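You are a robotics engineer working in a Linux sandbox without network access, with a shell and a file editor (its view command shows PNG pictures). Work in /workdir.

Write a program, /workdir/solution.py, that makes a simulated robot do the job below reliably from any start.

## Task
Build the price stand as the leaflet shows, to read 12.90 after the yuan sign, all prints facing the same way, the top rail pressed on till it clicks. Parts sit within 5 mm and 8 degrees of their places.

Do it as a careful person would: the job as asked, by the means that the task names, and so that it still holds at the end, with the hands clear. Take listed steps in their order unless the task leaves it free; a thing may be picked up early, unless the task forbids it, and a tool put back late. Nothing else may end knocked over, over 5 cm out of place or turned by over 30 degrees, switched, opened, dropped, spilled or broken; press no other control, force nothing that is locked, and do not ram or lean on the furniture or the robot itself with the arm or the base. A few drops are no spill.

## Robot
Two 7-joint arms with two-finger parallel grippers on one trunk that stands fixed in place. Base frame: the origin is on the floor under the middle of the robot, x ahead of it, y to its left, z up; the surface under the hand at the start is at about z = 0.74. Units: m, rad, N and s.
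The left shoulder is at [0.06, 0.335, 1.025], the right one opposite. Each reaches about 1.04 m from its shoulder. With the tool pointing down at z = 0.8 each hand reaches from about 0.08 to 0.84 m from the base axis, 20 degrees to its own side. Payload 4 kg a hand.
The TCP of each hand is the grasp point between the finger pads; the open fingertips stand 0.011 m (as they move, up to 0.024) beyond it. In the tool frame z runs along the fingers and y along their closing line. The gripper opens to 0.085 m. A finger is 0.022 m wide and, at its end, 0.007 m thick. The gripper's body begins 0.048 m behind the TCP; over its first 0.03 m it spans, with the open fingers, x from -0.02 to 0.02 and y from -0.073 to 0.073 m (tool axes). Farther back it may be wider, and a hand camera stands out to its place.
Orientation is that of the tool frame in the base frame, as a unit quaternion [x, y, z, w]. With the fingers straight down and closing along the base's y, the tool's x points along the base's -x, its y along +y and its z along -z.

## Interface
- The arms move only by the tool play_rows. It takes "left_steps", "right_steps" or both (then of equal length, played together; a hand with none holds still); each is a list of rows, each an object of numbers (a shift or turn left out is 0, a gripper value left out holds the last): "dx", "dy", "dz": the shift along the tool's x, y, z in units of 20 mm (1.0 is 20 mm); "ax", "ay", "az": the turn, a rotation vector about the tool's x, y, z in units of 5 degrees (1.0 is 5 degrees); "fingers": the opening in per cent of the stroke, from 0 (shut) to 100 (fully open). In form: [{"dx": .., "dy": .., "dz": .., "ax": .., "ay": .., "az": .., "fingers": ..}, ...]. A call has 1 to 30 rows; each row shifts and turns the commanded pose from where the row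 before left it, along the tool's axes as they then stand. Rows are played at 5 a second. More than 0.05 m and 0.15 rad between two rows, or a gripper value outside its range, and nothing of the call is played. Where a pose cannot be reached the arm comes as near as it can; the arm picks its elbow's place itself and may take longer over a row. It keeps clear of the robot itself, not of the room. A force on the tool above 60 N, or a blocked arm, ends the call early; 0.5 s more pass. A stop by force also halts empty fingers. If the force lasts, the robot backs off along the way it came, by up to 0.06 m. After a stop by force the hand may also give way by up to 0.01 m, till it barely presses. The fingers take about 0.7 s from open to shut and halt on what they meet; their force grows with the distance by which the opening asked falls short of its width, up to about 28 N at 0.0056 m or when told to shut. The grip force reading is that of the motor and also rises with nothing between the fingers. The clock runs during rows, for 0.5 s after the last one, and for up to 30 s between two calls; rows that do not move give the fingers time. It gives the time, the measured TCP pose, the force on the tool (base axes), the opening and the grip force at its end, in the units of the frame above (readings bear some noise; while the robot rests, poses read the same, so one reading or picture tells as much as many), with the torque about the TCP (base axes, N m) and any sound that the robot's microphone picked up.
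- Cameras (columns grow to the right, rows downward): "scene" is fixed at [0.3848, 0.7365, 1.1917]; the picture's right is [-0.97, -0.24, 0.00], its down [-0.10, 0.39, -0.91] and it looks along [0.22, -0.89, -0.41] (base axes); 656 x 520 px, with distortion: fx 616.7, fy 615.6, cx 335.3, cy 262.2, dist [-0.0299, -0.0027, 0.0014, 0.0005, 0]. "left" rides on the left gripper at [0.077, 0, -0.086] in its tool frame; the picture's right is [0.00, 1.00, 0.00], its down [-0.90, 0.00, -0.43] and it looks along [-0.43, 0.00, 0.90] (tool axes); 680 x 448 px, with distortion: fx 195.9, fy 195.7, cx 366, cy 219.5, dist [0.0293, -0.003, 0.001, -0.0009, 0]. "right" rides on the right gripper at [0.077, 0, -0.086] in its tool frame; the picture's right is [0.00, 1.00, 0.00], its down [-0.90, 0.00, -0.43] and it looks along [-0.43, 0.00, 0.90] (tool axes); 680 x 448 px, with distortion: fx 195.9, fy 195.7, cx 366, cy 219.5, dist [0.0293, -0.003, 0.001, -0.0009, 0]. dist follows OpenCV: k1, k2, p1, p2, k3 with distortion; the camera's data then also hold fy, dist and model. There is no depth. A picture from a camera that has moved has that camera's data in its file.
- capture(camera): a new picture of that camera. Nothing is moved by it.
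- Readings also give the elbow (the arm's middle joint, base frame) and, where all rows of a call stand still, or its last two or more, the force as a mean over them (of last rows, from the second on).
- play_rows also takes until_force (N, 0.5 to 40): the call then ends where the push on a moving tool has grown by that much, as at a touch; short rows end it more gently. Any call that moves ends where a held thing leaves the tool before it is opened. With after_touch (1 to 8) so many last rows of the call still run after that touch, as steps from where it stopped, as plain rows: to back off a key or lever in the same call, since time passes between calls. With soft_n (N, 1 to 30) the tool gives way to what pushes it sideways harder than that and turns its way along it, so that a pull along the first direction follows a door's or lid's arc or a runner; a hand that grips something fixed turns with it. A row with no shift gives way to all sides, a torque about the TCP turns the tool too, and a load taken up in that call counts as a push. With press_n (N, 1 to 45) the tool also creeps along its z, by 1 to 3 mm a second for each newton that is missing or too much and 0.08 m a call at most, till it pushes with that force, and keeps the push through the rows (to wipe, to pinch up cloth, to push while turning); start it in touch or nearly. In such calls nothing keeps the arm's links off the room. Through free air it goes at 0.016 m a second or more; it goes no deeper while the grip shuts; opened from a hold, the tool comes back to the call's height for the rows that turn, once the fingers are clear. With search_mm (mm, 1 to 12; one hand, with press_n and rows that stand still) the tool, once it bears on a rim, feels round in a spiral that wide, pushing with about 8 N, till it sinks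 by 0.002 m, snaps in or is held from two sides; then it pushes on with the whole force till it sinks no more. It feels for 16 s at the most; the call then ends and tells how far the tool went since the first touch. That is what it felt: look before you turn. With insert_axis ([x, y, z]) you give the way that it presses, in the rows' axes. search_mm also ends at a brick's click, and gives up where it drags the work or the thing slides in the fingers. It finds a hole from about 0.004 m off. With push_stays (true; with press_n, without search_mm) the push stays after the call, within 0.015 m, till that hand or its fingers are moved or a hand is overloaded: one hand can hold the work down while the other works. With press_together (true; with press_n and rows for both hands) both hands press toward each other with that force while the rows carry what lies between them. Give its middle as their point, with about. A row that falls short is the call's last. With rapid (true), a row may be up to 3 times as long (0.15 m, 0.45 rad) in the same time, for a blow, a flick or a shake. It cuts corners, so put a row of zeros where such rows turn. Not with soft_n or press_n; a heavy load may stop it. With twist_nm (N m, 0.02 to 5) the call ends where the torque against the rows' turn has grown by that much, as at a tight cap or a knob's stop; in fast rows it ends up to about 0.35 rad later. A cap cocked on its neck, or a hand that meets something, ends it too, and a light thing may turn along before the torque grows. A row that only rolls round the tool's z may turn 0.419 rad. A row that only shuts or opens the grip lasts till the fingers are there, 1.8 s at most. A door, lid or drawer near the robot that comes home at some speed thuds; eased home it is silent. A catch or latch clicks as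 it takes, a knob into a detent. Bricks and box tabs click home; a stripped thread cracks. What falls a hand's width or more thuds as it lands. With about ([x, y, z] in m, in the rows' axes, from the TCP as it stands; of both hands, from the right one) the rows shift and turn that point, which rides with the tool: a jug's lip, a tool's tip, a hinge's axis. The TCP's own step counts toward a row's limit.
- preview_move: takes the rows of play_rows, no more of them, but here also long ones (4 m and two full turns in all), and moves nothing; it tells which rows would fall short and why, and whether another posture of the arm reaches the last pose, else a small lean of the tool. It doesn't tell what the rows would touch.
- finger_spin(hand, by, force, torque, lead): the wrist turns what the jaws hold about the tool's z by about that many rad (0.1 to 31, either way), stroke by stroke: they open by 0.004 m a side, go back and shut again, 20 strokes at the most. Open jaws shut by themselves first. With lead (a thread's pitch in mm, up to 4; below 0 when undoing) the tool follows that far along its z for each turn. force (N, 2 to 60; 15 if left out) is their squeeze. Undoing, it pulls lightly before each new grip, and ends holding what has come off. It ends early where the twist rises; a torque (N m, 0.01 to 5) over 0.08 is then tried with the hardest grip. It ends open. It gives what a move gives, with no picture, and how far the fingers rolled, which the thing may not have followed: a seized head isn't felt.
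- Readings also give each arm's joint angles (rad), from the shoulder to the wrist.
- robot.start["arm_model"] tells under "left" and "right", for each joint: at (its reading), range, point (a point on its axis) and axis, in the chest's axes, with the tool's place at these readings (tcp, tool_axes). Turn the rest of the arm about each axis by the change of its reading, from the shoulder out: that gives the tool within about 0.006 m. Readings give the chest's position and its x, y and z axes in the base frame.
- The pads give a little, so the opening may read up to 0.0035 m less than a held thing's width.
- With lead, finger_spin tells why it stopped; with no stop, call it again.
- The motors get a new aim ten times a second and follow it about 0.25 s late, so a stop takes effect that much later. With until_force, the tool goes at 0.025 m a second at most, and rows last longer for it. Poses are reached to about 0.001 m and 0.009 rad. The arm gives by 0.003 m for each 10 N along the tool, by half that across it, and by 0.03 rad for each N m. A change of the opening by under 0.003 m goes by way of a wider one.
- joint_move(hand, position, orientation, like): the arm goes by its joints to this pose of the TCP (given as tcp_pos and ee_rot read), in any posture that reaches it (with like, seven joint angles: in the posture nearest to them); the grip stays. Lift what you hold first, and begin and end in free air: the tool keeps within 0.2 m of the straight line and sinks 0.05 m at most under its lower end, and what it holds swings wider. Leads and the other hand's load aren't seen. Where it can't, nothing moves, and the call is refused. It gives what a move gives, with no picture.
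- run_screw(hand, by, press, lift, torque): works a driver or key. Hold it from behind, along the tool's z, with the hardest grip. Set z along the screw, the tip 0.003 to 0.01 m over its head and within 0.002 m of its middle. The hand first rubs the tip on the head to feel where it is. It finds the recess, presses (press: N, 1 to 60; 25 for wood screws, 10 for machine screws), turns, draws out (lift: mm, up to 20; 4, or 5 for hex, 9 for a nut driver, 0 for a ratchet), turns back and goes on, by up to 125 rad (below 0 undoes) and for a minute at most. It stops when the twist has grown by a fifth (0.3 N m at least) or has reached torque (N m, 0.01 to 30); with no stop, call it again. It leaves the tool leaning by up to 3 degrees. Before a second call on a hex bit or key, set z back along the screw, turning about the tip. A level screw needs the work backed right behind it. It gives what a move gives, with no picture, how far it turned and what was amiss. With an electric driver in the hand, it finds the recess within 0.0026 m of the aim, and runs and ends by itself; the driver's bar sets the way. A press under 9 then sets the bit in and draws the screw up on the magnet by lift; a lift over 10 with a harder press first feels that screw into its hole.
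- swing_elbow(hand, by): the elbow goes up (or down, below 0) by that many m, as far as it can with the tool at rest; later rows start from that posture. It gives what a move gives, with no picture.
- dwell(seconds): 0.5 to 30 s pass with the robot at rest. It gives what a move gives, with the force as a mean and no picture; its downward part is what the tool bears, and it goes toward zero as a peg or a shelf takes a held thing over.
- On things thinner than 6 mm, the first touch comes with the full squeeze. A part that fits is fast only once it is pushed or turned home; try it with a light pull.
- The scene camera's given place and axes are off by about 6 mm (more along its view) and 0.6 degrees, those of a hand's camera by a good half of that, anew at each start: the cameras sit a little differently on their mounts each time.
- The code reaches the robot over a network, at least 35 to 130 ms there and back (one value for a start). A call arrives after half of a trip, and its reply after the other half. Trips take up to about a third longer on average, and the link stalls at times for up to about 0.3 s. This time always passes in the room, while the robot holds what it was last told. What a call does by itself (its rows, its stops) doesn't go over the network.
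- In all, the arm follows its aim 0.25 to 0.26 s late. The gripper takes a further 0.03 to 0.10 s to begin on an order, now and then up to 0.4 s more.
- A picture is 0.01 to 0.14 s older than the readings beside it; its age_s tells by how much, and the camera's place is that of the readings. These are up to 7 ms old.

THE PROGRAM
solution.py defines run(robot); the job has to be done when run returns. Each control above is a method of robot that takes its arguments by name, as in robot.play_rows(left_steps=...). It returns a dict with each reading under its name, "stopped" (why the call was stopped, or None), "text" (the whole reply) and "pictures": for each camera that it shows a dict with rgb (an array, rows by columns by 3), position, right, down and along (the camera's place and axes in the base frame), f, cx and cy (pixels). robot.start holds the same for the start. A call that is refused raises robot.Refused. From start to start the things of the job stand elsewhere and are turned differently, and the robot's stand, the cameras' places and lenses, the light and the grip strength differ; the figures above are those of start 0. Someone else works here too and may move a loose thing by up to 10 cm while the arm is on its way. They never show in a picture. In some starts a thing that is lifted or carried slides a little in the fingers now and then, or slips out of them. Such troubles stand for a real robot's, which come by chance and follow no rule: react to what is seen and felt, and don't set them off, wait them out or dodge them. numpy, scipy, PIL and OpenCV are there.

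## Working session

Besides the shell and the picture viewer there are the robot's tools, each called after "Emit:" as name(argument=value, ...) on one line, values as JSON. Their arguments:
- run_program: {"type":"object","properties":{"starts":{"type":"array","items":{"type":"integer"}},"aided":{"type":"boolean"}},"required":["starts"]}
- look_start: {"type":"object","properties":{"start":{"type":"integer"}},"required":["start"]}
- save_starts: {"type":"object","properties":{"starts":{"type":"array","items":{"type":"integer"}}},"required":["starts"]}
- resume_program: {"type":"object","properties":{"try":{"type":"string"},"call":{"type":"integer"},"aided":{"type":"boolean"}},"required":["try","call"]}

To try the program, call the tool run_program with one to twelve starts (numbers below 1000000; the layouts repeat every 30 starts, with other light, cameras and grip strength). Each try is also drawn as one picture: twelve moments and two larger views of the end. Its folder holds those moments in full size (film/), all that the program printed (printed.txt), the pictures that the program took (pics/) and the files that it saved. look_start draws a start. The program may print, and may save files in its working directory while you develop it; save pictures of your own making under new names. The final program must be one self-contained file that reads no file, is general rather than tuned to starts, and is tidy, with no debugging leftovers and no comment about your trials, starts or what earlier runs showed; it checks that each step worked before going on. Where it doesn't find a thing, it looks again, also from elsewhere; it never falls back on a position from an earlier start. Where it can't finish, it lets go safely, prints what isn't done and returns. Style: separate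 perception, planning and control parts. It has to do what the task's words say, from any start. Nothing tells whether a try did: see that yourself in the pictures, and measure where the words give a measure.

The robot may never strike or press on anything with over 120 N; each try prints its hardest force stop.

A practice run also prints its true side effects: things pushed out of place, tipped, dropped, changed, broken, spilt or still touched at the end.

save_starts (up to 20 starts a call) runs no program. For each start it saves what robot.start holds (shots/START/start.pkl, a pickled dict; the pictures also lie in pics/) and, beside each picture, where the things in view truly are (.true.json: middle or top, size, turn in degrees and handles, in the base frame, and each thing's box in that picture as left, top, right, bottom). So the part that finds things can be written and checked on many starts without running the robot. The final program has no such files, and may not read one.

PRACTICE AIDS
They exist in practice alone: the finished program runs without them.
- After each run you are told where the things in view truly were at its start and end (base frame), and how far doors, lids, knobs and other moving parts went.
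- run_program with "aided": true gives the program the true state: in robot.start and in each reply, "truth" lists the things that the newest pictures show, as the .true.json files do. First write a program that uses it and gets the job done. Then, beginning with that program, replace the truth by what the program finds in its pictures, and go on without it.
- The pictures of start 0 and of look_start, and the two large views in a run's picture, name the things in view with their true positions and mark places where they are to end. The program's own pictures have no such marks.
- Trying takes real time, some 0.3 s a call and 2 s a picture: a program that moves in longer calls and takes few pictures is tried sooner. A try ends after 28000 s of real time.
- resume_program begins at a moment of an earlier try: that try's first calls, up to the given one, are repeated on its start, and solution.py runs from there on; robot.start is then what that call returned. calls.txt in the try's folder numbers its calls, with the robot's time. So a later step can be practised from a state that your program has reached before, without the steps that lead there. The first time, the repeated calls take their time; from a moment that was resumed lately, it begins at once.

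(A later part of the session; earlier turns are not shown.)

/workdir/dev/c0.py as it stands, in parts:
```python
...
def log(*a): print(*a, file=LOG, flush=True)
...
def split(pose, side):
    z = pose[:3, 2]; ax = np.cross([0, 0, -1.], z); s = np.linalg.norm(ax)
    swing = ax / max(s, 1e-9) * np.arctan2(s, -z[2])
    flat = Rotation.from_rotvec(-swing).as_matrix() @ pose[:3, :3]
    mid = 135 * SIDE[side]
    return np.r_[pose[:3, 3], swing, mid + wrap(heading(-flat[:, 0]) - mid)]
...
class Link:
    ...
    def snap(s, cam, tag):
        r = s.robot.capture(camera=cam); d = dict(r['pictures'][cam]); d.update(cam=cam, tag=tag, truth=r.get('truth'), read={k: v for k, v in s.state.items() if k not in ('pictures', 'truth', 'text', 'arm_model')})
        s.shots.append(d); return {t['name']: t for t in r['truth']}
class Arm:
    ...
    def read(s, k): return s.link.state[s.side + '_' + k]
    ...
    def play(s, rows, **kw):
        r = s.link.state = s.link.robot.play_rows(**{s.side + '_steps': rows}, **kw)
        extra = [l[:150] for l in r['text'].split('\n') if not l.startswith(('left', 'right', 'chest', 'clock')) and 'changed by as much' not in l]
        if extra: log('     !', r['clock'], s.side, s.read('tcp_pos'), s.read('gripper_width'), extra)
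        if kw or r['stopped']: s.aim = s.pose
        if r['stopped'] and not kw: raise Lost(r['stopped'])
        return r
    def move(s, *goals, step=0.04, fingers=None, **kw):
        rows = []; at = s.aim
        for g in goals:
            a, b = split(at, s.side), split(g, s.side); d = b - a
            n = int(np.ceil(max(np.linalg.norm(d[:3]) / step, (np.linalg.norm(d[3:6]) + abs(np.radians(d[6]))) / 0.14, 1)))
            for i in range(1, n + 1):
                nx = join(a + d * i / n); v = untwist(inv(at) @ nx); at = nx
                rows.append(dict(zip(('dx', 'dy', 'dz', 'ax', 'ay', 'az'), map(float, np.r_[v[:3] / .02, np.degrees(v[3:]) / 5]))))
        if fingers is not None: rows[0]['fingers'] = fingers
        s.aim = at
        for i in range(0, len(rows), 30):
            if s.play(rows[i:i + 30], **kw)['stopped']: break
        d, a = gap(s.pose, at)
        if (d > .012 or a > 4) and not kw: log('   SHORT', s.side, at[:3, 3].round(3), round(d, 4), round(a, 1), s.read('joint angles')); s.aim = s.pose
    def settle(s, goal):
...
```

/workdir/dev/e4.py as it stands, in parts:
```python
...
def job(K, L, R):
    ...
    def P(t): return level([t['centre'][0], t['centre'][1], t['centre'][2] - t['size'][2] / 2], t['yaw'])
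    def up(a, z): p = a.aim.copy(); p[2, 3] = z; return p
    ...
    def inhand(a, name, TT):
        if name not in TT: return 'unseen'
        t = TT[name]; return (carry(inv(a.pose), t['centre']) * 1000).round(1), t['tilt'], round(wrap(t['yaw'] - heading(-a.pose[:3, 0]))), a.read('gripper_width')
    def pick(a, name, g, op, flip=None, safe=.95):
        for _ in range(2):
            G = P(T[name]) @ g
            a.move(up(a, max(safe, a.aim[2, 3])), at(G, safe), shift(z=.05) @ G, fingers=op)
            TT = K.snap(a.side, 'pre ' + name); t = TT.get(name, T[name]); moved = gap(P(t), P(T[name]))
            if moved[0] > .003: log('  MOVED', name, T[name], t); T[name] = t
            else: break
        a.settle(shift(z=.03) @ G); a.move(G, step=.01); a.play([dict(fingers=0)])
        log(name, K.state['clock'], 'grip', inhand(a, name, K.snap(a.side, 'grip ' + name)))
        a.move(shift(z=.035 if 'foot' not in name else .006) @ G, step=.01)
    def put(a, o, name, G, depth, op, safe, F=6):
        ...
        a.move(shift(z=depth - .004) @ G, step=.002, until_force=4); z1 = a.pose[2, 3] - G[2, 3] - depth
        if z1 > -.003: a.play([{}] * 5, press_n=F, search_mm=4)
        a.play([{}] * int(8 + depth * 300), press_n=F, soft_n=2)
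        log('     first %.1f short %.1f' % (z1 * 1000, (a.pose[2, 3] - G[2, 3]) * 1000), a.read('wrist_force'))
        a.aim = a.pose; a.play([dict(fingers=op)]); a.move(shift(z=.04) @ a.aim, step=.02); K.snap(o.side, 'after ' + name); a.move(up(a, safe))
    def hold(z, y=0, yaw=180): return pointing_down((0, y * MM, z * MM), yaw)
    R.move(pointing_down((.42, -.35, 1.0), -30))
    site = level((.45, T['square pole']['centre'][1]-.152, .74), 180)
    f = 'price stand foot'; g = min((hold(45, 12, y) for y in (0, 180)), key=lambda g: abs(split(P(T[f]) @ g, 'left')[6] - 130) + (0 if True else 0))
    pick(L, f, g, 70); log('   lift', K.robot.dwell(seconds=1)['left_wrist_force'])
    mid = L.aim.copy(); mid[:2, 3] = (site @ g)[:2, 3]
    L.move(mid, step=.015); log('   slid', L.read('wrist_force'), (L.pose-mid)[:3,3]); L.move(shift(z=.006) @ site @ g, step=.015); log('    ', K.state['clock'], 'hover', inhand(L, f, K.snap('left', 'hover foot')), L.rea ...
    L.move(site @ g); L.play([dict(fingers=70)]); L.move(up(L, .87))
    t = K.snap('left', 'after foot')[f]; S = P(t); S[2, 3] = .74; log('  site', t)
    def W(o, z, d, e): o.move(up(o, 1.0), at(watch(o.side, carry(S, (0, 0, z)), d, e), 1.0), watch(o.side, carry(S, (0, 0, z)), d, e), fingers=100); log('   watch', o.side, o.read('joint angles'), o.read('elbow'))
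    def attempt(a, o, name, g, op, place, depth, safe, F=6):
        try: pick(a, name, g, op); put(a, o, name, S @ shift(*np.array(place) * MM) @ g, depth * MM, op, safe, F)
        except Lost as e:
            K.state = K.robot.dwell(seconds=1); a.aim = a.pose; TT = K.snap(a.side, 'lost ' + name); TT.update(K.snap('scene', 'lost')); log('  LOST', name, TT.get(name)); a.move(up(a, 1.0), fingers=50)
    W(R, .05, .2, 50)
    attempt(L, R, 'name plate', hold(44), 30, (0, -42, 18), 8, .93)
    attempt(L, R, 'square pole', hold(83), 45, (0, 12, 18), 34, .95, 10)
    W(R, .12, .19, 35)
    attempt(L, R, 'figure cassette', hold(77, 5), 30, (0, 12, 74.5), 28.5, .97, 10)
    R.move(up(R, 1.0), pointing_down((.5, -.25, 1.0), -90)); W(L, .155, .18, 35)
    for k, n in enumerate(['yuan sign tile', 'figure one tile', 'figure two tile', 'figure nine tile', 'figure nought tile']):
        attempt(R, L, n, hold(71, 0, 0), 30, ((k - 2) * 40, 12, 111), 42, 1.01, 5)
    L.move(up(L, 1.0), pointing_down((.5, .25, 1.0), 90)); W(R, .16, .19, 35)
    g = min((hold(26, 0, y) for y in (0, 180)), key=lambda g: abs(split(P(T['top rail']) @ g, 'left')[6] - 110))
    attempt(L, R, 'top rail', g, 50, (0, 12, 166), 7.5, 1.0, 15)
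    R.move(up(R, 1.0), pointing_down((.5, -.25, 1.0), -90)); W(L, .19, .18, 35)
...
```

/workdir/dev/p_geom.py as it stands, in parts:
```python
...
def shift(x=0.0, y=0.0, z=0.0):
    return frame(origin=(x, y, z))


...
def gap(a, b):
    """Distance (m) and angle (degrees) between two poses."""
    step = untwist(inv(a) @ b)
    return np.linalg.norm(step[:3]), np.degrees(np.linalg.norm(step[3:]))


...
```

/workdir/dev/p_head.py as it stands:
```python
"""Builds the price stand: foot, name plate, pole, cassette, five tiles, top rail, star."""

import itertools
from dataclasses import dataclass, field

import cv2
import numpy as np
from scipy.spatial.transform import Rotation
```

Emit:
run_program(starts=[1,7,5], aided=true)

```text
start 1: the program crashed; ended at 0 s after 0 calls; force stops 0; side effects: none; picture: runs/011_start1/film.png
truly, at the start (base frame, m): price stand foot middle [0.625, 0.008, 0.766], turned -11.0 degrees; square pole middle [0.555, 0.17, 0.788], turned -90.0 degrees; figure cassette middle [0.74, 0.26, 0.796], turned -90.0 degrees; yuan sign tile middle [0.55, -0.26, 0.777], turned -90.0 degrees; figure one tile middle [0.7, -0.14, 0.777], turned -90.0 degrees; figure two tile middle [0.625, -0.2, 0.777], turned -90.0 degrees; figure nine tile middle [0.55, -0.14, 0.777], turned -90.0 degrees; figure nought tile middle [0.625, -0.14, 0.777], turned -90.0 degrees; sale star middle [0.701, -0.245, 0.784], turned -90.0 degrees; name plate middle [0.555, 0.29, 0.764], turned -90.0 degrees; top rail middle [0.633, 0.303, 0.758], turned -73.0 degrees; figure five tile middle [0.55, -0.2, 0.777], turned -90.0 degrees; figure seven tile middle [0.625, -0.26, 0.777], turned -90.0 degrees; cup price ticket middle [0.645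, 0.46, 0.767], turned -180.0 degrees; shelf divider middle [0.665, 0.505, 0.791], turned 0.0 degrees; shelf divider middle [0.665, 0.55, 0.791], turned 0.0 degrees
truly, at the end (base frame, m): price stand foot middle [0.625, 0.008, 0.766], turned -11.0 degrees; square pole middle [0.555, 0.17, 0.788], turned -90.0 degrees; figure cassette middle [0.74, 0.26, 0.796], turned -90.0 degrees; yuan sign tile middle [0.55, -0.26, 0.777], turned -90.0 degrees; figure one tile middle [0.7, -0.14, 0.777], turned -90.0 degrees; figure two tile middle [0.625, -0.2, 0.777], turned -90.0 degrees; figure nine tile middle [0.55, -0.14, 0.777], turned -90.0 degrees; figure nought tile middle [0.625, -0.14, 0.777], turned -90.0 degrees; sale star middle [0.701, -0.245, 0.784], turned -90.0 degrees; name plate middle [0.555, 0.29, 0.764], turned -90.0 degrees; top rail middle [0.633, 0.303, 0.758], turned -73.0 degrees; figure five tile middle [0.55, -0.2, 0.777], turned -90.0 degrees; figure seven tile middle [0.625, -0.26, 0.777], turned -90.0 degrees; cup price ticket middle [0.645, 0.46, 0.767], turned -180.0 degrees; shelf divider middle [0.665, 0.505, 0.791], turned 0.0 degrees; shelf divider middle [0.665, 0.55, 0.791], turned 0.0 degrees
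Traceback (most recent call last):
KeyError: 'run'

start 7: the program crashed; ended at 0 s after 0 calls; force stops 0; side effects: none; picture: runs/011_start7/film.png
truly, at the start (base frame, m): price stand foot middle [0.621, -0.014, 0.766], turned 155.0 degrees; square pole middle [0.605, 0.17, 0.788], turned -90.0 degrees; figure cassette middle [0.79, 0.26, 0.796], turned -90.0 degrees; yuan sign tile middle [0.6, -0.26, 0.777], turned -90.0 degrees; figure one tile middle [0.75, -0.14, 0.777], turned -90.0 degrees; figure two tile middle [0.675, -0.2, 0.777], turned -90.0 degrees; figure nine tile middle [0.6, -0.14, 0.777], turned -90.0 degrees; figure nought tile middle [0.675, -0.14, 0.777], turned -90.0 degrees; sale star middle [0.751, -0.245, 0.784], turned -90.0 degrees; name plate middle [0.605, 0.29, 0.764], turned -90.0 degrees; top rail middle [0.664, 0.29, 0.758], turned -86.0 degrees; figure five tile middle [0.6, -0.2, 0.777], turned -90.0 degrees; cup price ticket middle [0.695, 0.46, 0.767], turned -180.0 degrees; figure seven tile middle [0.675, -0.26, 0.777], turned -90.0 degrees; shelf divider middle [0.715, 0.505, 0.791], turned 0.0 degrees; shelf divider middle [0.715, 0.55, 0.791], turned 0.0 degrees
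truly, at the end (base frame, m): price stand foot middle [0.621, -0.014, 0.766], turned 155.0 degrees; square pole middle [0.605, 0.17, 0.788], turned -90.0 degrees; figure cassette middle [0.79, 0.26, 0.796], turned -90.0 degrees; yuan sign tile middle [0.6, -0.26, 0.777], turned -90.0 degrees; figure one tile middle [0.75, -0.14, 0.777], turned -90.0 degrees; figure two tile middle [0.675, -0.2, 0.777], turned -90.0 degrees; figure nine tile middle [0.6, -0.14, 0.777], turned -90.0 degrees; figure nought tile middle [0.675, -0.14, 0.777], turned -90.0 degrees; sale star middle [0.751, -0.245, 0.784], turned -90.0 degrees; name plate middle [0.605, 0.29, 0.764], turned -90.0 degrees; top rail middle [0.664, 0.29, 0.758], turned -86.0 degrees; figure five tile middle [0.6, -0.2, 0.777], turned -90.0 degrees; cup price ticket middle [0.695, 0.46, 0.767], turned -180.0 degrees; figure seven tile middle [0.675, -0.26, 0.777], turned -90.0 degrees; shelf divider middle [0.715, 0.505, 0.791], turned 0.0 degrees; shelf divider middle [0.715, 0.55, 0.791], turned 0.0 degrees
Traceback (most recent call last):
KeyError: 'run'

start 5: the program crashed; ended at 0 s after 0 calls; force stops 0; side effects: none; picture: runs/011_start5/film.png
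truly, at the start (base frame, m): price stand foot middle [0.576, -0.038, 0.766], turned 97.0 degrees; square pole middle [0.555, 0.12, 0.788], turned -90.0 degrees; figure cassette middle [0.74, 0.21, 0.796], turned -90.0 degrees; yuan sign tile middle [0.55, -0.31, 0.777], turned -90.0 degrees; figure one tile middle [0.7, -0.19, 0.777], turned -90.0 degrees; figure two tile middle [0.625, -0.25, 0.777], turned -90.0 degrees; figure nine tile middle [0.55, -0.19, 0.777], turned -90.0 degrees; figure nought tile middle [0.625, -0.19, 0.777], turned -90.0 degrees; sale star middle [0.701, -0.295, 0.784], turned -90.0 degrees; name plate middle [0.555, 0.24, 0.764], turned -90.0 degrees; top rail middle [0.637, 0.209, 0.758], turned -94.0 degrees; figure five tile middle [0.55, -0.25, 0.777], turned -90.0 degrees; cup price ticket middle [0.645, 0.41, 0.767], turned -180.0 degrees; figure seven tile middle [0.625, -0.31, 0.777], turned -90.0 degrees; shelf divider middle [0.665, 0.455, 0.791], turned 0.0 degrees; shelf divider middle [0.665, 0.5, 0.791], turned 0.0 degrees
truly, at the end (base frame, m): price stand foot middle [0.576, -0.038, 0.766], turned 97.0 degrees; square pole middle [0.555, 0.12, 0.788], turned -90.0 degrees; figure cassette middle [0.74, 0.21, 0.796], turned -90.0 degrees; yuan sign tile middle [0.55, -0.31, 0.777], turned -90.0 degrees; figure one tile middle [0.7, -0.19, 0.777], turned -90.0 degrees; figure two tile middle [0.625, -0.25, 0.777], turned -90.0 degrees; figure nine tile middle [0.55, -0.19, 0.777], turned -90.0 degrees; figure nought tile middle [0.625, -0.19, 0.777], turned -90.0 degrees; sale star middle [0.701, -0.295, 0.784], turned -90.0 degrees; name plate middle [0.555, 0.24, 0.764], turned -90.0 degrees; top rail middle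 [0.637, 0.209, 0.758], turned -94.0 degrees; figure five tile middle [0.55, -0.25, 0.777], turned -90.0 degrees; cup price ticket middle [0.645, 0.41, 0.767], turned -180.0 degrees; figure seven tile middle [0.625, -0.31, 0.777], turned -90.0 degrees; shelf divider middle [0.665, 0.455, 0.791], turned 0.0 degrees; shelf divider middle [0.665, 0.5, 0.791], turned 0.0 degrees
Traceback (most recent call last):
KeyError: 'run'
```

```bash
cd /workdir && head -4 dev/e4.py > dev/r0.py && cat dev/p_head.py dev/p_geom.py dev/c0.py dev/r0.py dev/e6.py > solution.py && python3 -c "
import runpy; d=runpy.run_path('solution.py'); print('run' in d)"; rm -f log.txt
```

```text
True
```

Emit:
run_program(starts=[1,7], aided=true)

```text
start 1: the program ran to its end; ended at 34 s after 32 calls; force stops 0; side effects: none; picture: runs/012_start1/film.png
truly, at the start (base frame, m): price stand foot middle [0.625, 0.008, 0.766], turned -11.0 degrees; square pole middle [0.555, 0.17, 0.788], turned -90.0 degrees; figure cassette middle [0.74, 0.26, 0.796], turned -90.0 degrees; yuan sign tile middle [0.55, -0.26, 0.777], turned -90.0 degrees; figure one tile middle [0.7, -0.14, 0.777], turned -90.0 degrees; figure two tile middle [0.625, -0.2, 0.777], turned -90.0 degrees; figure nine tile middle [0.55, -0.14, 0.777], turned -90.0 degrees; figure nought tile middle [0.625, -0.14, 0.777], turned -90.0 degrees; sale star middle [0.701, -0.245, 0.784], turned -90.0 degrees; name plate middle [0.555, 0.29, 0.764], turned -90.0 degrees; top rail middle [0.633, 0.303, 0.758], turned -73.0 degrees; figure five tile middle [0.55, -0.2, 0.777], turned -90.0 degrees; figure seven tile middle [0.625, -0.26, 0.777], turned -90.0 degrees; cup price ticket middle [0.645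, 0.46, 0.767], turned -180.0 degrees; shelf divider middle [0.665, 0.505, 0.791], turned 0.0 degrees; shelf divider middle [0.665, 0.55, 0.791], turned 0.0 degrees
truly, at the end (base frame, m): price stand foot middle [0.451, 0.016, 0.766], turned 180.0 degrees; square pole middle [0.555, 0.17, 0.788], turned -90.0 degrees; figure cassette middle [0.74, 0.26, 0.796], turned -90.0 degrees; yuan sign tile middle [0.55, -0.26, 0.777], turned -90.0 degrees; figure one tile middle [0.7, -0.14, 0.777], turned -90.0 degrees; figure two tile middle [0.625, -0.2, 0.777], turned -90.0 degrees; figure nine tile middle [0.55, -0.14, 0.777], turned -90.0 degrees; figure nought tile middle [0.625, -0.14, 0.777], turned -90.0 degrees; sale star middle [0.701, -0.245, 0.784], turned -90.0 degrees; name plate middle [0.555, 0.29, 0.764], turned -90.0 degrees; top rail middle [0.633, 0.303, 0.758], turned -73.0 degrees; figure five tile middle [0.55, -0.2, 0.777], turned -90.0 degrees; figure seven tile middle [0.625, -0.26, 0.777], turned -90.0 degrees

start 7: the program ran to its end; ended at 30 s after 32 calls; force stops 0; side effects: none; picture: runs/012_start7/film.png
truly, at the start (base frame, m): price stand foot middle [0.621, -0.014, 0.766], turned 155.0 degrees; square pole middle [0.605, 0.17, 0.788], turned -90.0 degrees; figure cassette middle [0.79, 0.26, 0.796], turned -90.0 degrees; yuan sign tile middle [0.6, -0.26, 0.777], turned -90.0 degrees; figure one tile middle [0.75, -0.14, 0.777], turned -90.0 degrees; figure two tile middle [0.675, -0.2, 0.777], turned -90.0 degrees; figure nine tile middle [0.6, -0.14, 0.777], turned -90.0 degrees; figure nought tile middle [0.675, -0.14, 0.777], turned -90.0 degrees; sale star middle [0.751, -0.245,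 0.784], turned -90.0 degrees; name plate middle [0.605, 0.29, 0.764], turned -90.0 degrees; top rail middle [0.664, 0.29, 0.758], turned -86.0 degrees; figure five tile middle [0.6, -0.2, 0.777], turned -90.0 degrees; cup price ticket middle [0.695, 0.46, 0.767], turned -180.0 degrees; figure seven tile middle [0.675, -0.26, 0.777], turned -90.0 degrees; shelf divider middle [0.715, 0.505, 0.791], turned 0.0 degrees; shelf divider middle [0.715, 0.55, 0.791], turned 0.0 degrees
truly, at the end (base frame, m): price stand foot middle [0.453, 0.011, 0.766], turned 180.0 degrees; square pole middle [0.605, 0.17, 0.788], turned -90.0 degrees; figure cassette middle [0.79, 0.26, 0.796], turned -90.0 degrees; yuan sign tile middle [0.6, -0.26, 0.777], turned -90.0 degrees; figure one tile middle [0.75, -0.14, 0.777], turned -90.0 degrees; figure two tile middle [0.675, -0.2, 0.777], turned -90.0 degrees; figure nine tile middle [0.6, -0.14, 0.777], turned -90.0 degrees; figure nought tile middle [0.675, -0.14, 0.777], turned -90.0 degrees; sale star middle [0.751, -0.245, 0.784], turned -90.0 degrees; name plate middle [0.605, 0.29, 0.764], turned -90.0 degrees; top rail middle [0.664, 0.29, 0.758], turned -86.0 degrees; figure five tile middle [0.6, -0.2, 0.777], turned -90.0 degrees; figure seven tile middle [0.675, -0.26, 0.777], turned -90.0 degrees
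```

```bash
cd /workdir; tail -n 30 runs/012_*/log.txt
```

```text
==> runs/012_start1/log.txt <==
yaws 169.0 0.0 
grip (array([-1. , 12.1, 19.1]), 0.766, 0, -180, 0.0283, 35.9, [0.0, -0.9, -0.4], [0.31, 0.01, -0.02])
 lift 5 1.2 (array([-1. , 12.1, 19.1]), 0.766, 0, -180, 0.0283, 35.7, [3.6, 0.4, -7.2], [-0.1, -0.3, 0.0])
 lift 10 1.4 (array([-0.9, 12.5, 19.3]), 0.766, 0, 180, 0.0283, 35.7, [4.9, -1.1, -12.6], [-0.13, -0.26, 0.15])
   SHORT left [0.627 0.02  0.799] 0.0138 0.5 [0.468, 1.047, -0.077, 0.988, 0.077, 1.115, -0.354]
 lift 15 1.7 (array([-0.7, 11.8, 19.7]), 0.766, 0, 180, 0.0283, 35.6, [3.2, -2.6, -16.3], [0.08, -0.01, 0.29])
 carry 1 21.7 (array([ 1. , 12.4, 24.9]), 0.766, 0, -180, 0.0283, 36.1, [4.2, -3.4, -14.2], [-0.09, -0.13, 0.18])
 carry 2 23.6 (array([ 2.7, 11.8, 29.3]), 0.766, 0, -180, 0.0283, 35.8, [2.2, -3.9, -15.2], [0.04, 0.02, 0.18])
 carry 3 25.5 (array([ 2.4, 11.9, 32.9]), 0.766, 0, 180, 0.0283, 35.3, [-0.4, -0.5, -18.0], [0.0, -0.03, 0.21])
 carry 4 27.4 (array([ 2. , 12.2, 34.9]), 0.767, 1, -180, 0.0283, 35.9, [0.2, -1.0, -22.6], [-0.22, -0.02, 0.07])
   SHORT left [0.45  0.006 0.784] 0.0173 0.5 [0.253, 0.909, -0.778, 1.587, 0.75, 0.962, 1.862]
 down (array([ 2. , 11.7, 35. ]), 0.766, 0, -180, 0.0283, 35.7, [-3.2, 4.7, 3.3], [-0.12, 0.12, 0.03])
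  site [0.451, 0.016, 0.766] 180.0

==> runs/012_start7/log.txt <==
yaws 64.99999999999999 90.0 
grip (array([-10.7,  -0.1,  18. ]), 0.766, 0, 90, 0.0284, 25.5, [1.8, -1.1, 0.5], [-0.02, -0.25, -0.17])
 lift 5 0.1 (array([-10.6,  -0.1,  18.1]), 0.766, 0, 90, 0.0284, 25.7, [5.7, -1.9, -5.0], [-0.1, -0.14, -0.21])
 lift 10 0.3 (array([-11. ,  -0.2,  18.3]), 0.766, 0, 90, 0.0284, 25.9, [6.8, -3.6, -10.1], [-0.02, 0.04, -0.2])
   SHORT left [ 0.616 -0.025  0.799] 0.0148 0.4 [0.487, 1.093, -0.211, 0.911, 0.204, 1.164, 1.34]
 lift 15 0.9 (array([-10.9,   0.1,  18.9]), 0.766, 0, 90, 0.0284, 25.4, [4.9, -1.4, -13.9], [-0.03, -0.02, -0.09])
 carry 1 18.7 (array([-11.2,   0.2,  23.6]), 0.766, 0, 90, 0.0284, 25.5, [2.6, -0.5, -18.7], [0.04, -0.13, -0.23])
 carry 2 20.4 (array([-11.1,  -0.1,  28.5]), 0.767, 1, 90, 0.0284, 25.9, [0.2, 0.7, -21.1], [-0.07, 0.04, -0.09])
 carry 3 22.1 (array([-11.3,  -0.4,  36.3]), 0.77, 4, 90, 0.0284, 25.5, [1.6, 0.0, -20.5], [-0.02, 0.01, -0.05])
 carry 4 23.8 (array([-10.3,   0.1,  38.7]), 0.771, 6, 90, 0.0284, 26.3, [0.7, -0.9, -20.1], [-0.11, -0.08, -0.17])
   SHORT left [0.45  0.006 0.784] 0.0211 0.7 [0.641, 0.75, -0.093, 1.599, 0.091, 0.785, 0.799]
 down (array([-11.6,   0.1,  37.9]), 0.766, 0, 90, 0.0284, 26.0, [0.0, -4.1, -7.9], [0.08, -0.11, 0.0])
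  site [0.453, 0.011, 0.766] 180.0
```

```bash
cd /workdir && python3 - <<'EOF'
s=open('dev/c0.py').read()
s=s.replace("def move(s, *goals, step=0.04, fingers=None, **kw):","def move(s, *goals, step=0.04, fingers=None, loaded=False, spin=0.14, **kw):")
s=s.replace("abs(np.radians(d[6]))) / 0.14, 1)))","abs(np.radians(d[6]))) / spin, 1)))")
s=s.replace("if (d > .012 or a > 4) and not kw:","if (d > .012 or a > 4) and not kw and not loaded:")
open('dev/c0.py','w').write(s)
e=open('dev/e4.py').read()
i=e.index("    f = 'price stand foot'; g = min"); j=e.index("    t = K.snap('left', 'after foot')")
e=e[:i]+'''    f = 'price stand foot'
    for _ in range(4):
        gs = [hold(44, 12, y) for y in (0, 180, 90, 270)]
        g = min(gs, key=lambda g: abs(split(P(T[f]) @ g, 'left')[6] - 110) + abs(split(site @ g, 'left')[6] - 110))
        pick(L, f, g, 70); G = P(T[f]) @ g
        try:
            L.move(shift(z=.013) @ G, step=.004, loaded=True)
            mid = L.aim.copy(); mid[:2, 3] = (site @ g)[:2, 3]
            L.move(mid, step=.012, loaded=True); log('   slid', L.read('wrist_force'), inhand(L, f, K.snap('left', 'hover foot')))
            L.move(shift(z=.013) @ site @ g, loaded=True, spin=.1); log('    ', K.state['clock'], 'turned', inhand(L, f, K.snap('left', 'hover foot')), L.read('wrist_force'), L.read('wrist_torque'), gap(L.pose, site@g))
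            L.move(shift(z=.003) @ site @ g, loaded=True)
        except Lost: pass
        L.play([dict(fingers=70)]); L.move(up(L, .87)); T[f] = K.snap('left', 'x')[f]
        if gap(P(T[f]), site)[0] < .015 and gap(P(T[f]), site)[1] < 8: break
'''+e[j:]
e=e.replace("""a.move(shift(z=.035 if 'foot' not in name else .006) @ G, step=.01)""","""if 'foot' not in name: a.move(shift(z=.035) @ G, step=.01); log('    ', K.state['clock'], 'lifted', inhand(a, name, K.snap(a.side, 'lifted ' + name)))""")
open('dev/e7.py','w').write(e)
EOF
cat dev/p_head.py dev/p_geom.py dev/c0.py dev/e7.py > solution.py
```

```text
(no output)
```

Emit:
run_program(starts=[31,37,35,45,48,51], aided=true)

```text
start 31: the program crashed; ended at 150 s after 113 calls; force stops 0; side effects: none; picture: runs/013_start31/film.png
truly, at the start (base frame, m): price stand foot middle [0.625, 0.008, 0.766], turned -11.0 degrees; square pole middle [0.555, 0.17, 0.788], turned -90.0 degrees; figure cassette middle [0.74, 0.26, 0.796], turned -90.0 degrees; yuan sign tile middle [0.55, -0.26, 0.777], turned -90.0 degrees; figure one tile middle [0.7, -0.14, 0.777], turned -90.0 degrees; figure two tile middle [0.625, -0.2, 0.777], turned -90.0 degrees; figure nine tile middle [0.55, -0.14, 0.777], turned -90.0 degrees; figure nought tile middle [0.625, -0.14, 0.777], turned -90.0 degrees; sale star middle [0.701, -0.245, 0.784], turned -90.0 degrees; name plate middle [0.555, 0.29, 0.764], turned -90.0 degrees; top rail middle [0.633, 0.303, 0.758], turned -73.0 degrees; figure five tile middle [0.55, -0.2, 0.777], turned -90.0 degrees; figure seven tile middle [0.625, -0.26, 0.777], turned -90.0 degrees
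truly, at the end (base frame, m): price stand foot middle [0.44, 0.005, 0.766], turned -75.0 degrees; square pole middle [0.451, 0.008, 0.8], turned -75.0 degrees; figure cassette middle [0.74, 0.26, 0.796], turned -90.0 degrees; yuan sign tile middle [0.55, -0.26, 0.777], turned -90.0 degrees; figure one tile middle [0.7, -0.14, 0.777], turned -90.0 degrees; figure two tile middle [0.625, -0.2, 0.777], turned -90.0 degrees; figure nine tile middle [0.55, -0.14, 0.777], turned -90.0 degrees; figure nought tile middle [0.625, -0.14, 0.777], turned -90.0 degrees; sale star middle [0.701, -0.245, 0.784], turned -90.0 degrees; name plate middle [0.477, 0.286, 0.742], turned -103.0 degrees; top rail middle [0.633, 0.303, 0.758], turned -73.0 degrees; figure five tile middle [0.55, -0.2, 0.777], turned -90.0 degrees; figure seven tile middle [0.625, -0.26, 0.777], turned -90.0 degrees
Traceback (most recent call last):
  File "solution.py", line 137, in run
    try: job(K, L, R)
         ~~~^^^^^^^^^
  File "solution.py", line 192, in job
    W(R, .12, .19, 35)
    ~^^^^^^^^^^^^^^^^^
  File "solution.py", line 184, in W
    def W(o, z, d, e): o.move(up(o, 1.0), at(watch(o.side, carry(S, (0, 0, z)), d, e), 1.0), watch(o.side, carry(S, (0, 0, z)), d, e), fingers=100); log('   watch', o.side, o.read('joint angles'), o.read('elbow'))
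                       ~~~~~~^^^^^^^^^^^^^^^^^^^^^^^^^^^^^^^^^^^^^^^^^^^^^^^^^^^^^^^^^^^^^^^^^^^^^^^^^^^^^^^^^^^^^^^^^^^^^^^^^^^^^^^^^^^^^^^^^^^^^^
  File "solution.py", line 123, in move
    if s.play(rows[i:i + 30], **kw)['stopped']: break
       ~~~~~~^^^^^^^^^^^^^^^^^^^^^^
  File "solution.py", line 110, in play
    if r['stopped'] and not kw: raise Lost(r['stopped'])
                                ^^^^^^^^^^^^^^^^^^^^^^^^
<run_path>.Lost: stopped in row 9 (right hand): the arm was blocked (upper arm on something outside); the commanded pose is now the measured one

start 37: the program crashed; ended at 86 s after 68 calls; force stops 0; side effects: none; picture: runs/013_start37/film.png
truly, at the start (base frame, m): price stand foot middle [0.621, -0.014, 0.766], turned 155.0 degrees; square pole middle [0.605, 0.17, 0.788], turned -90.0 degrees; figure cassette middle [0.79, 0.26, 0.796], turned -90.0 degrees; yuan sign tile middle [0.6, -0.26, 0.777], turned -90.0 degrees; figure one tile middle [0.75, -0.14, 0.777], turned -90.0 degrees; figure two tile middle [0.675, -0.2, 0.777], turned -90.0 degrees; figure nine tile middle [0.6, -0.14, 0.777], turned -90.0 degrees; figure nought tile middle [0.675, -0.14, 0.777], turned -90.0 degrees; sale star middle [0.751, -0.245, 0.784], turned -90.0 degrees; name plate middle [0.605, 0.29, 0.764], turned -90.0 degrees; top rail middle [0.664, 0.29, 0.758], turned -86.0 degrees; figure five tile middle [0.6, -0.2, 0.777], turned -90.0 degrees; figure seven tile middle [0.675, -0.26, 0.777], turned -90.0 degrees; cup price ticket middle [0.695, 0.46, 0.767], turned -180.0 degrees; shelf divider middle [0.715, 0.505, 0.791], turned 0.0 degrees
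truly, at the end (base frame, m): price stand foot middle [0.452, 0.022, 0.766], turned 178.0 degrees; square pole middle [0.451, 0.01, 0.8], turned 178.0 degrees; figure cassette middle [0.79, 0.26, 0.796], turned -90.0 degrees; yuan sign tile middle [0.6, -0.26, 0.777], turned -90.0 degrees; figure one tile middle [0.75, -0.14, 0.777], turned -90.0 degrees; figure two tile middle [0.675, -0.2, 0.777], turned -90.0 degrees; figure nine tile middle [0.6, -0.14, 0.777], turned -90.0 degrees; figure nought tile middle [0.675, -0.14, 0.777], turned -90.0 degrees; sale star middle [0.751, -0.245, 0.784], turned -90.0 degrees; name plate middle [0.453, 0.064, 0.776], turned 178.0 degrees; top rail middle [0.664, 0.29, 0.758], turned -86.0 degrees; figure five tile middle [0.6, -0.2, 0.777], turned -90.0 degrees; figure seven tile middle [0.675, -0.26, 0.777], turned -90.0 degrees
Traceback (most recent call last):
  File "solution.py", line 137, in run
    try: job(K, L, R)
         ~~~^^^^^^^^^
  File "solution.py", line 192, in job
    W(R, .12, .19, 35)
    ~^^^^^^^^^^^^^^^^^
  File "solution.py", line 184, in W
    def W(o, z, d, e): o.move(up(o, 1.0), at(watch(o.side, carry(S, (0, 0, z)), d, e), 1.0), watch(o.side, carry(S, (0, 0, z)), d, e), fingers=100); log('   watch', o.side, o.read('joint angles'), o.read('elbow'))
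                       ~~~~~~^^^^^^^^^^^^^^^^^^^^^^^^^^^^^^^^^^^^^^^^^^^^^^^^^^^^^^^^^^^^^^^^^^^^^^^^^^^^^^^^^^^^^^^^^^^^^^^^^^^^^^^^^^^^^^^^^^^^^^
  File "solution.py", line 123, in move
    if s.play(rows[i:i + 30], **kw)['stopped']: break
       ~~~~~~^^^^^^^^^^^^^^^^^^^^^^
  File "solution.py", line 110, in play
    if r['stopped'] and not kw: raise Lost(r['stopped'])
                                ^^^^^^^^^^^^^^^^^^^^^^^^
<run_path>.Lost: stopped in row 10 (right hand): the arm was blocked (upper arm on something outside); the commanded pose is now the measured one

start 35: the program crashed; ended at 31 s after 23 calls; force stops 0; side effects: none; picture: runs/013_start35/film.png
truly, at the start (base frame, m): price stand foot middle [0.576, -0.038, 0.766], turned 97.0 degrees; square pole middle [0.555, 0.12, 0.788], turned -90.0 degrees; figure cassette middle [0.74, 0.21, 0.796], turned -90.0 degrees; yuan sign tile middle [0.55, -0.31, 0.777], turned -90.0 degrees; figure one tile middle [0.7, -0.19, 0.777], turned -90.0 degrees; figure two tile middle [0.625, -0.25, 0.777], turned -90.0 degrees; figure nine tile middle [0.55, -0.19, 0.777], turned -90.0 degrees; figure nought tile middle [0.625, -0.19, 0.777], turned -90.0 degrees; sale star middle [0.701, -0.295, 0.784], turned -90.0 degrees; name plate middle [0.555, 0.24, 0.764], turned -90.0 degrees; top rail middle [0.637, 0.209, 0.758], turned -94.0 degrees; figure five tile middle [0.55, -0.25, 0.777], turned -90.0 degrees; figure seven tile middle [0.625, -0.31, 0.777], turned -90.0 degrees; cup price ticket middle [0.645, 0.41, 0.767], turned -180.0 degrees; shelf divider middle [0.665, 0.455, 0.791], turned 0.0 degrees; shelf divider middle [0.665, 0.5, 0.791], turned 0.0 degrees
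truly, at the end (base frame, m): price stand foot middle [0.45, -0.032, 0.766], turned 180.0 degrees; square pole middle [0.555, 0.12, 0.788], turned -90.0 degrees; figure cassette middle [0.74, 0.21, 0.796], turned -90.0 degrees; yuan sign tile middle [0.55, -0.31, 0.777], turned -90.0 degrees; figure one tile middle [0.7, -0.19, 0.777], turned -90.0 degrees; figure two tile middle [0.625, -0.25, 0.777], turned -90.0 degrees; figure nine tile middle [0.55, -0.19, 0.777], turned -90.0 degrees; figure nought tile middle [0.625, -0.19, 0.777], turned -90.0 degrees; sale star middle [0.701, -0.295, 0.784], turned -90.0 degrees; name plate middle [0.555, 0.24, 0.764], turned -90.0 degrees; top rail middle [0.637, 0.209, 0.758], turned -94.0 degrees; figure five tile middle [0.55, -0.25, 0.777], turned -90.0 degrees; figure seven tile middle [0.625, -0.31, 0.777], turned -90.0 degrees
Traceback (most recent call last):
  File "solution.py", line 137, in run
    try: job(K, L, R)
         ~~~^^^^^^^^^
  File "solution.py", line 189, in job
    W(R, .05, .2, 50)
    ~^^^^^^^^^^^^^^^^
  File "solution.py", line 184, in W
    def W(o, z, d, e): o.move(up(o, 1.0), at(watch(o.side, carry(S, (0, 0, z)), d, e), 1.0), watch(o.side, carry(S, (0, 0, z)), d, e), fingers=100); log('   watch', o.side, o.read('joint angles'), o.read('elbow'))
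                       ~~~~~~^^^^^^^^^^^^^^^^^^^^^^^^^^^^^^^^^^^^^^^^^^^^^^^^^^^^^^^^^^^^^^^^^^^^^^^^^^^^^^^^^^^^^^^^^^^^^^^^^^^^^^^^^^^^^^^^^^^^^^
  File "solution.py", line 123, in move
    if s.play(rows[i:i + 30], **kw)['stopped']: break
       ~~~~~~^^^^^^^^^^^^^^^^^^^^^^
  File "solution.py", line 110, in play
    if r['stopped'] and not kw: raise Lost(r['stopped'])
                                ^^^^^^^^^^^^^^^^^^^^^^^^
<run_path>.Lost: stopped in row 20 (right hand): the arm was blocked (upper arm on something outside); the commanded pose is now the measured one

start 45: the program crashed; ended at 165 s after 120 calls; force stops 0; side effects: none; picture: runs/013_start45/film.png
truly, at the start (base frame, m): price stand foot middle [0.581, -0.031, 0.766], turned -23.0 degrees; square pole middle [0.605, 0.12, 0.788], turned -90.0 degrees; figure cassette middle [0.79, 0.21, 0.796], turned -90.0 degrees; yuan sign tile middle [0.6, -0.31, 0.777], turned -90.0 degrees; figure one tile middle [0.75, -0.19, 0.777], turned -90.0 degrees; figure two tile middle [0.675, -0.25, 0.777], turned -90.0 degrees; figure nine tile middle [0.6, -0.19, 0.777], turned -90.0 degrees; figure nought tile middle [0.675, -0.19, 0.777], turned -90.0 degrees; sale star middle [0.751, -0.295, 0.784], turned -90.0 degrees; name plate middle [0.605, 0.24, 0.764], turned -90.0 degrees; top rail middle [0.711, 0.273, 0.758], turned -108.0 degrees; figure five tile middle [0.6, -0.25, 0.777], turned -90.0 degrees; figure seven tile middle [0.675, -0.31, 0.777], turned -90.0 degrees; cup price ticket middle [0.695, 0.41, 0.767], turned -180.0 degrees; shelf divider middle [0.715, 0.455, 0.791], turned 0.0 degrees
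truly, at the end (base frame, m): price stand foot middle [0.447, -0.03, 0.766], turned -171.0 degrees; square pole middle [0.449, -0.041, 0.8], turned -171.0 degrees; figure cassette middle [0.79, 0.21, 0.796], turned -90.0 degrees; yuan sign tile middle [0.6, -0.31, 0.777], turned -90.0 degrees; figure one tile middle [0.75, -0.19, 0.777], turned -90.0 degrees; figure two tile middle [0.675, -0.25, 0.777], turned -90.0 degrees; figure nine tile middle [0.6, -0.19, 0.777], turned -90.0 degrees; figure nought tile middle [0.675, -0.19, 0.777], turned -90.0 degrees; sale star middle [0.751, -0.295, 0.784], turned -90.0 degrees; name plate middle [0.439, 0.014, 0.776], turned -171.0 degrees; top rail middle [0.711, 0.273, 0.758], turned -108.0 degrees; figure five tile middle [0.6, -0.25, 0.777], turned -90.0 degrees; figure seven tile middle [0.675, -0.31, 0.777], turned -90.0 degrees
Traceback (most recent call last):
  File "solution.py", line 137, in run
    try: job(K, L, R)
         ~~~^^^^^^^^^
  File "solution.py", line 192, in job
    W(R, .12, .19, 35)
    ~^^^^^^^^^^^^^^^^^
  File "solution.py", line 184, in W
    def W(o, z, d, e): o.move(up(o, 1.0), at(watch(o.side, carry(S, (0, 0, z)), d, e), 1.0), watch(o.side, carry(S, (0, 0, z)), d, e), fingers=100); log('   watch', o.side, o.read('joint angles'), o.read('elbow'))
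                       ~~~~~~^^^^^^^^^^^^^^^^^^^^^^^^^^^^^^^^^^^^^^^^^^^^^^^^^^^^^^^^^^^^^^^^^^^^^^^^^^^^^^^^^^^^^^^^^^^^^^^^^^^^^^^^^^^^^^^^^^^^^^
  File "solution.py", line 123, in move
    if s.play(rows[i:i + 30], **kw)['stopped']: break
       ~~~~~~^^^^^^^^^^^^^^^^^^^^^^
  File "solution.py", line 110, in play
    if r['stopped'] and not kw: raise Lost(r['stopped'])
                                ^^^^^^^^^^^^^^^^^^^^^^^^
<run_path>.Lost: stopped in row 8 (right hand): the arm was blocked (upper arm on something outside); the commanded pose is now the measured one

start 48: the program crashed; ended at 91 s after 72 calls; force stops 0; side effects: none; picture: runs/013_start48/film.png
truly, at the start (base frame, m): price stand foot middle [0.523, 0.007, 0.766], turned 163.0 degrees; square pole middle [0.555, 0.17, 0.788], turned -90.0 degrees; figure cassette middle [0.74, 0.26, 0.796], turned -90.0 degrees; yuan sign tile middle [0.55, -0.26, 0.777], turned -90.0 degrees; figure one tile middle [0.7, -0.14, 0.777], turned -90.0 degrees; figure two tile middle [0.625, -0.2, 0.777], turned -90.0 degrees; figure nine tile middle [0.55, -0.14, 0.777], turned -90.0 degrees; figure nought tile middle [0.625, -0.14, 0.777], turned -90.0 degrees; sale star middle [0.701, -0.245, 0.784], turned -90.0 degrees; name plate middle [0.555, 0.29, 0.764], turned -90.0 degrees; top rail middle [0.684, 0.299, 0.758], turned -93.0 degrees; figure five tile middle [0.55, -0.2, 0.777], turned -90.0 degrees; figure seven tile middle [0.625, -0.26, 0.777], turned -90.0 degrees; cup price ticket middle [0.645, 0.46, 0.767], turned -180.0 degrees; shelf divider middle [0.665, 0.505, 0.791], turned 0.0 degrees
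truly, at the end (base frame, m): price stand foot middle [0.448, 0.019, 0.766], turned 180.0 degrees; square pole middle [0.448, 0.007, 0.8], turned -180.0 degrees; figure cassette middle [0.74, 0.26, 0.796], turned -90.0 degrees; yuan sign tile middle [0.55, -0.26, 0.777], turned -90.0 degrees; figure one tile middle [0.7, -0.14, 0.777], turned -90.0 degrees; figure two tile middle [0.625, -0.2, 0.777], turned -90.0 degrees; figure nine tile middle [0.55, -0.14, 0.777], turned -90.0 degrees; figure nought tile middle [0.625, -0.14, 0.777], turned -90.0 degrees; sale star middle [0.701, -0.245, 0.784], turned -90.0 degrees; name plate middle [0.448, 0.061, 0.776], turned 180.0 degrees; top rail middle [0.684, 0.299, 0.758], turned -93.0 degrees; figure five tile middle [0.55, -0.2, 0.777], turned -90.0 degrees; figure seven tile middle [0.625, -0.26, 0.777], turned -90.0 degrees
Traceback (most recent call last):
  File "solution.py", line 137, in run
    try: job(K, L, R)
         ~~~^^^^^^^^^
  File "solution.py", line 192, in job
    W(R, .12, .19, 35)
    ~^^^^^^^^^^^^^^^^^
  File "solution.py", line 184, in W
    def W(o, z, d, e): o.move(up(o, 1.0), at(watch(o.side, carry(S, (0, 0, z)), d, e), 1.0), watch(o.side, carry(S, (0, 0, z)), d, e), fingers=100); log('   watch', o.side, o.read('joint angles'), o.read('elbow'))
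                       ~~~~~~^^^^^^^^^^^^^^^^^^^^^^^^^^^^^^^^^^^^^^^^^^^^^^^^^^^^^^^^^^^^^^^^^^^^^^^^^^^^^^^^^^^^^^^^^^^^^^^^^^^^^^^^^^^^^^^^^^^^^^
  File "solution.py", line 123, in move
    if s.play(rows[i:i + 30], **kw)['stopped']: break
       ~~~~~~^^^^^^^^^^^^^^^^^^^^^^
  File "solution.py", line 110, in play
    if r['stopped'] and not kw: raise Lost(r['stopped'])
                                ^^^^^^^^^^^^^^^^^^^^^^^^
<run_path>.Lost: stopped in row 9 (right hand): the arm was blocked (upper arm on something outside); the commanded pose is now the measured one

start 51: the program crashed; ended at 94 s after 66 calls; force stops 0; side effects: none; picture: runs/013_start51/film.png
truly, at the start (base frame, m): price stand foot middle [0.689, -0.031, 0.766], turned -105.0 degrees; square pole middle [0.555, 0.12, 0.788], turned -90.0 degrees; figure cassette middle [0.74, 0.21, 0.796], turned -90.0 degrees; yuan sign tile middle [0.55, -0.31, 0.777], turned -90.0 degrees; figure one tile middle [0.7, -0.19, 0.777], turned -90.0 degrees; figure two tile middle [0.625, -0.25, 0.777], turned -90.0 degrees; figure nine tile middle [0.55, -0.19, 0.777], turned -90.0 degrees; figure nought tile middle [0.625, -0.19, 0.777], turned -90.0 degrees; sale star middle [0.701, -0.295, 0.784], turned -90.0 degrees; name plate middle [0.555, 0.24, 0.764], turned -90.0 degrees; top rail middle [0.643, 0.256, 0.758], turned -91.0 degrees; figure five tile middle [0.55, -0.25, 0.777], turned -90.0 degrees; figure seven tile middle [0.625, -0.31, 0.777], turned -90.0 degrees; cup price ticket middle [0.645, 0.41, 0.767], turned -180.0 degrees; shelf divider middle [0.665, 0.455, 0.791], turned 0.0 degrees; shelf divider middle [0.665, 0.5, 0.791], turned 0.0 degrees
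truly, at the end (base frame, m): price stand foot middle [0.445, -0.034, 0.766], turned -172.0 degrees; square pole middle [0.447, -0.046, 0.8], turned -172.0 degrees; figure cassette middle [0.74, 0.21, 0.796], turned -90.0 degrees; yuan sign tile middle [0.55, -0.31, 0.777], turned -90.0 degrees; figure one tile middle [0.7, -0.19, 0.777], turned -90.0 degrees; figure two tile middle [0.625, -0.25, 0.777], turned -90.0 degrees; figure nine tile middle [0.55, -0.19, 0.777], turned -90.0 degrees; figure nought tile middle [0.625, -0.19, 0.777], turned -90.0 degrees; sale star middle [0.701, -0.295, 0.784], turned -90.0 degrees; name plate middle [0.439, 0.008, 0.776], turned -172.0 degrees; top rail middle [0.643, 0.256, 0.758], turned -91.0 degrees; figure five tile middle [0.55, -0.25, 0.777], turned -90.0 degrees; figure seven tile middle [0.625, -0.31, 0.777], turned -90.0 degrees
Traceback (most recent call last):
  File "solution.py", line 137, in run
    try: job(K, L, R)
         ~~~^^^^^^^^^
  File "solution.py", line 192, in job
    W(R, .12, .19, 35)
    ~^^^^^^^^^^^^^^^^^
  File "solution.py", line 184, in W
    def W(o, z, d, e): o.move(up(o, 1.0), at(watch(o.side, carry(S, (0, 0, z)), d, e), 1.0), watch(o.side, carry(S, (0, 0, z)), d, e), fingers=100); log('   watch', o.side, o.read('joint angles'), o.read('elbow'))
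                       ~~~~~~^^^^^^^^^^^^^^^^^^^^^^^^^^^^^^^^^^^^^^^^^^^^^^^^^^^^^^^^^^^^^^^^^^^^^^^^^^^^^^^^^^^^^^^^^^^^^^^^^^^^^^^^^^^^^^^^^^^^^^
  File "solution.py", line 123, in move
    if s.play(rows[i:i + 30], **kw)['stopped']: break
       ~~~~~~^^^^^^^^^^^^^^^^^^^^^^
  File "solution.py", line 110, in play
    if r['stopped'] and not kw: raise Lost(r['stopped'])
                                ^^^^^^^^^^^^^^^^^^^^^^^^
<run_path>.Lost: stopped in row 11 (right hand): the arm was blocked; the commanded pose is now the measured one
```

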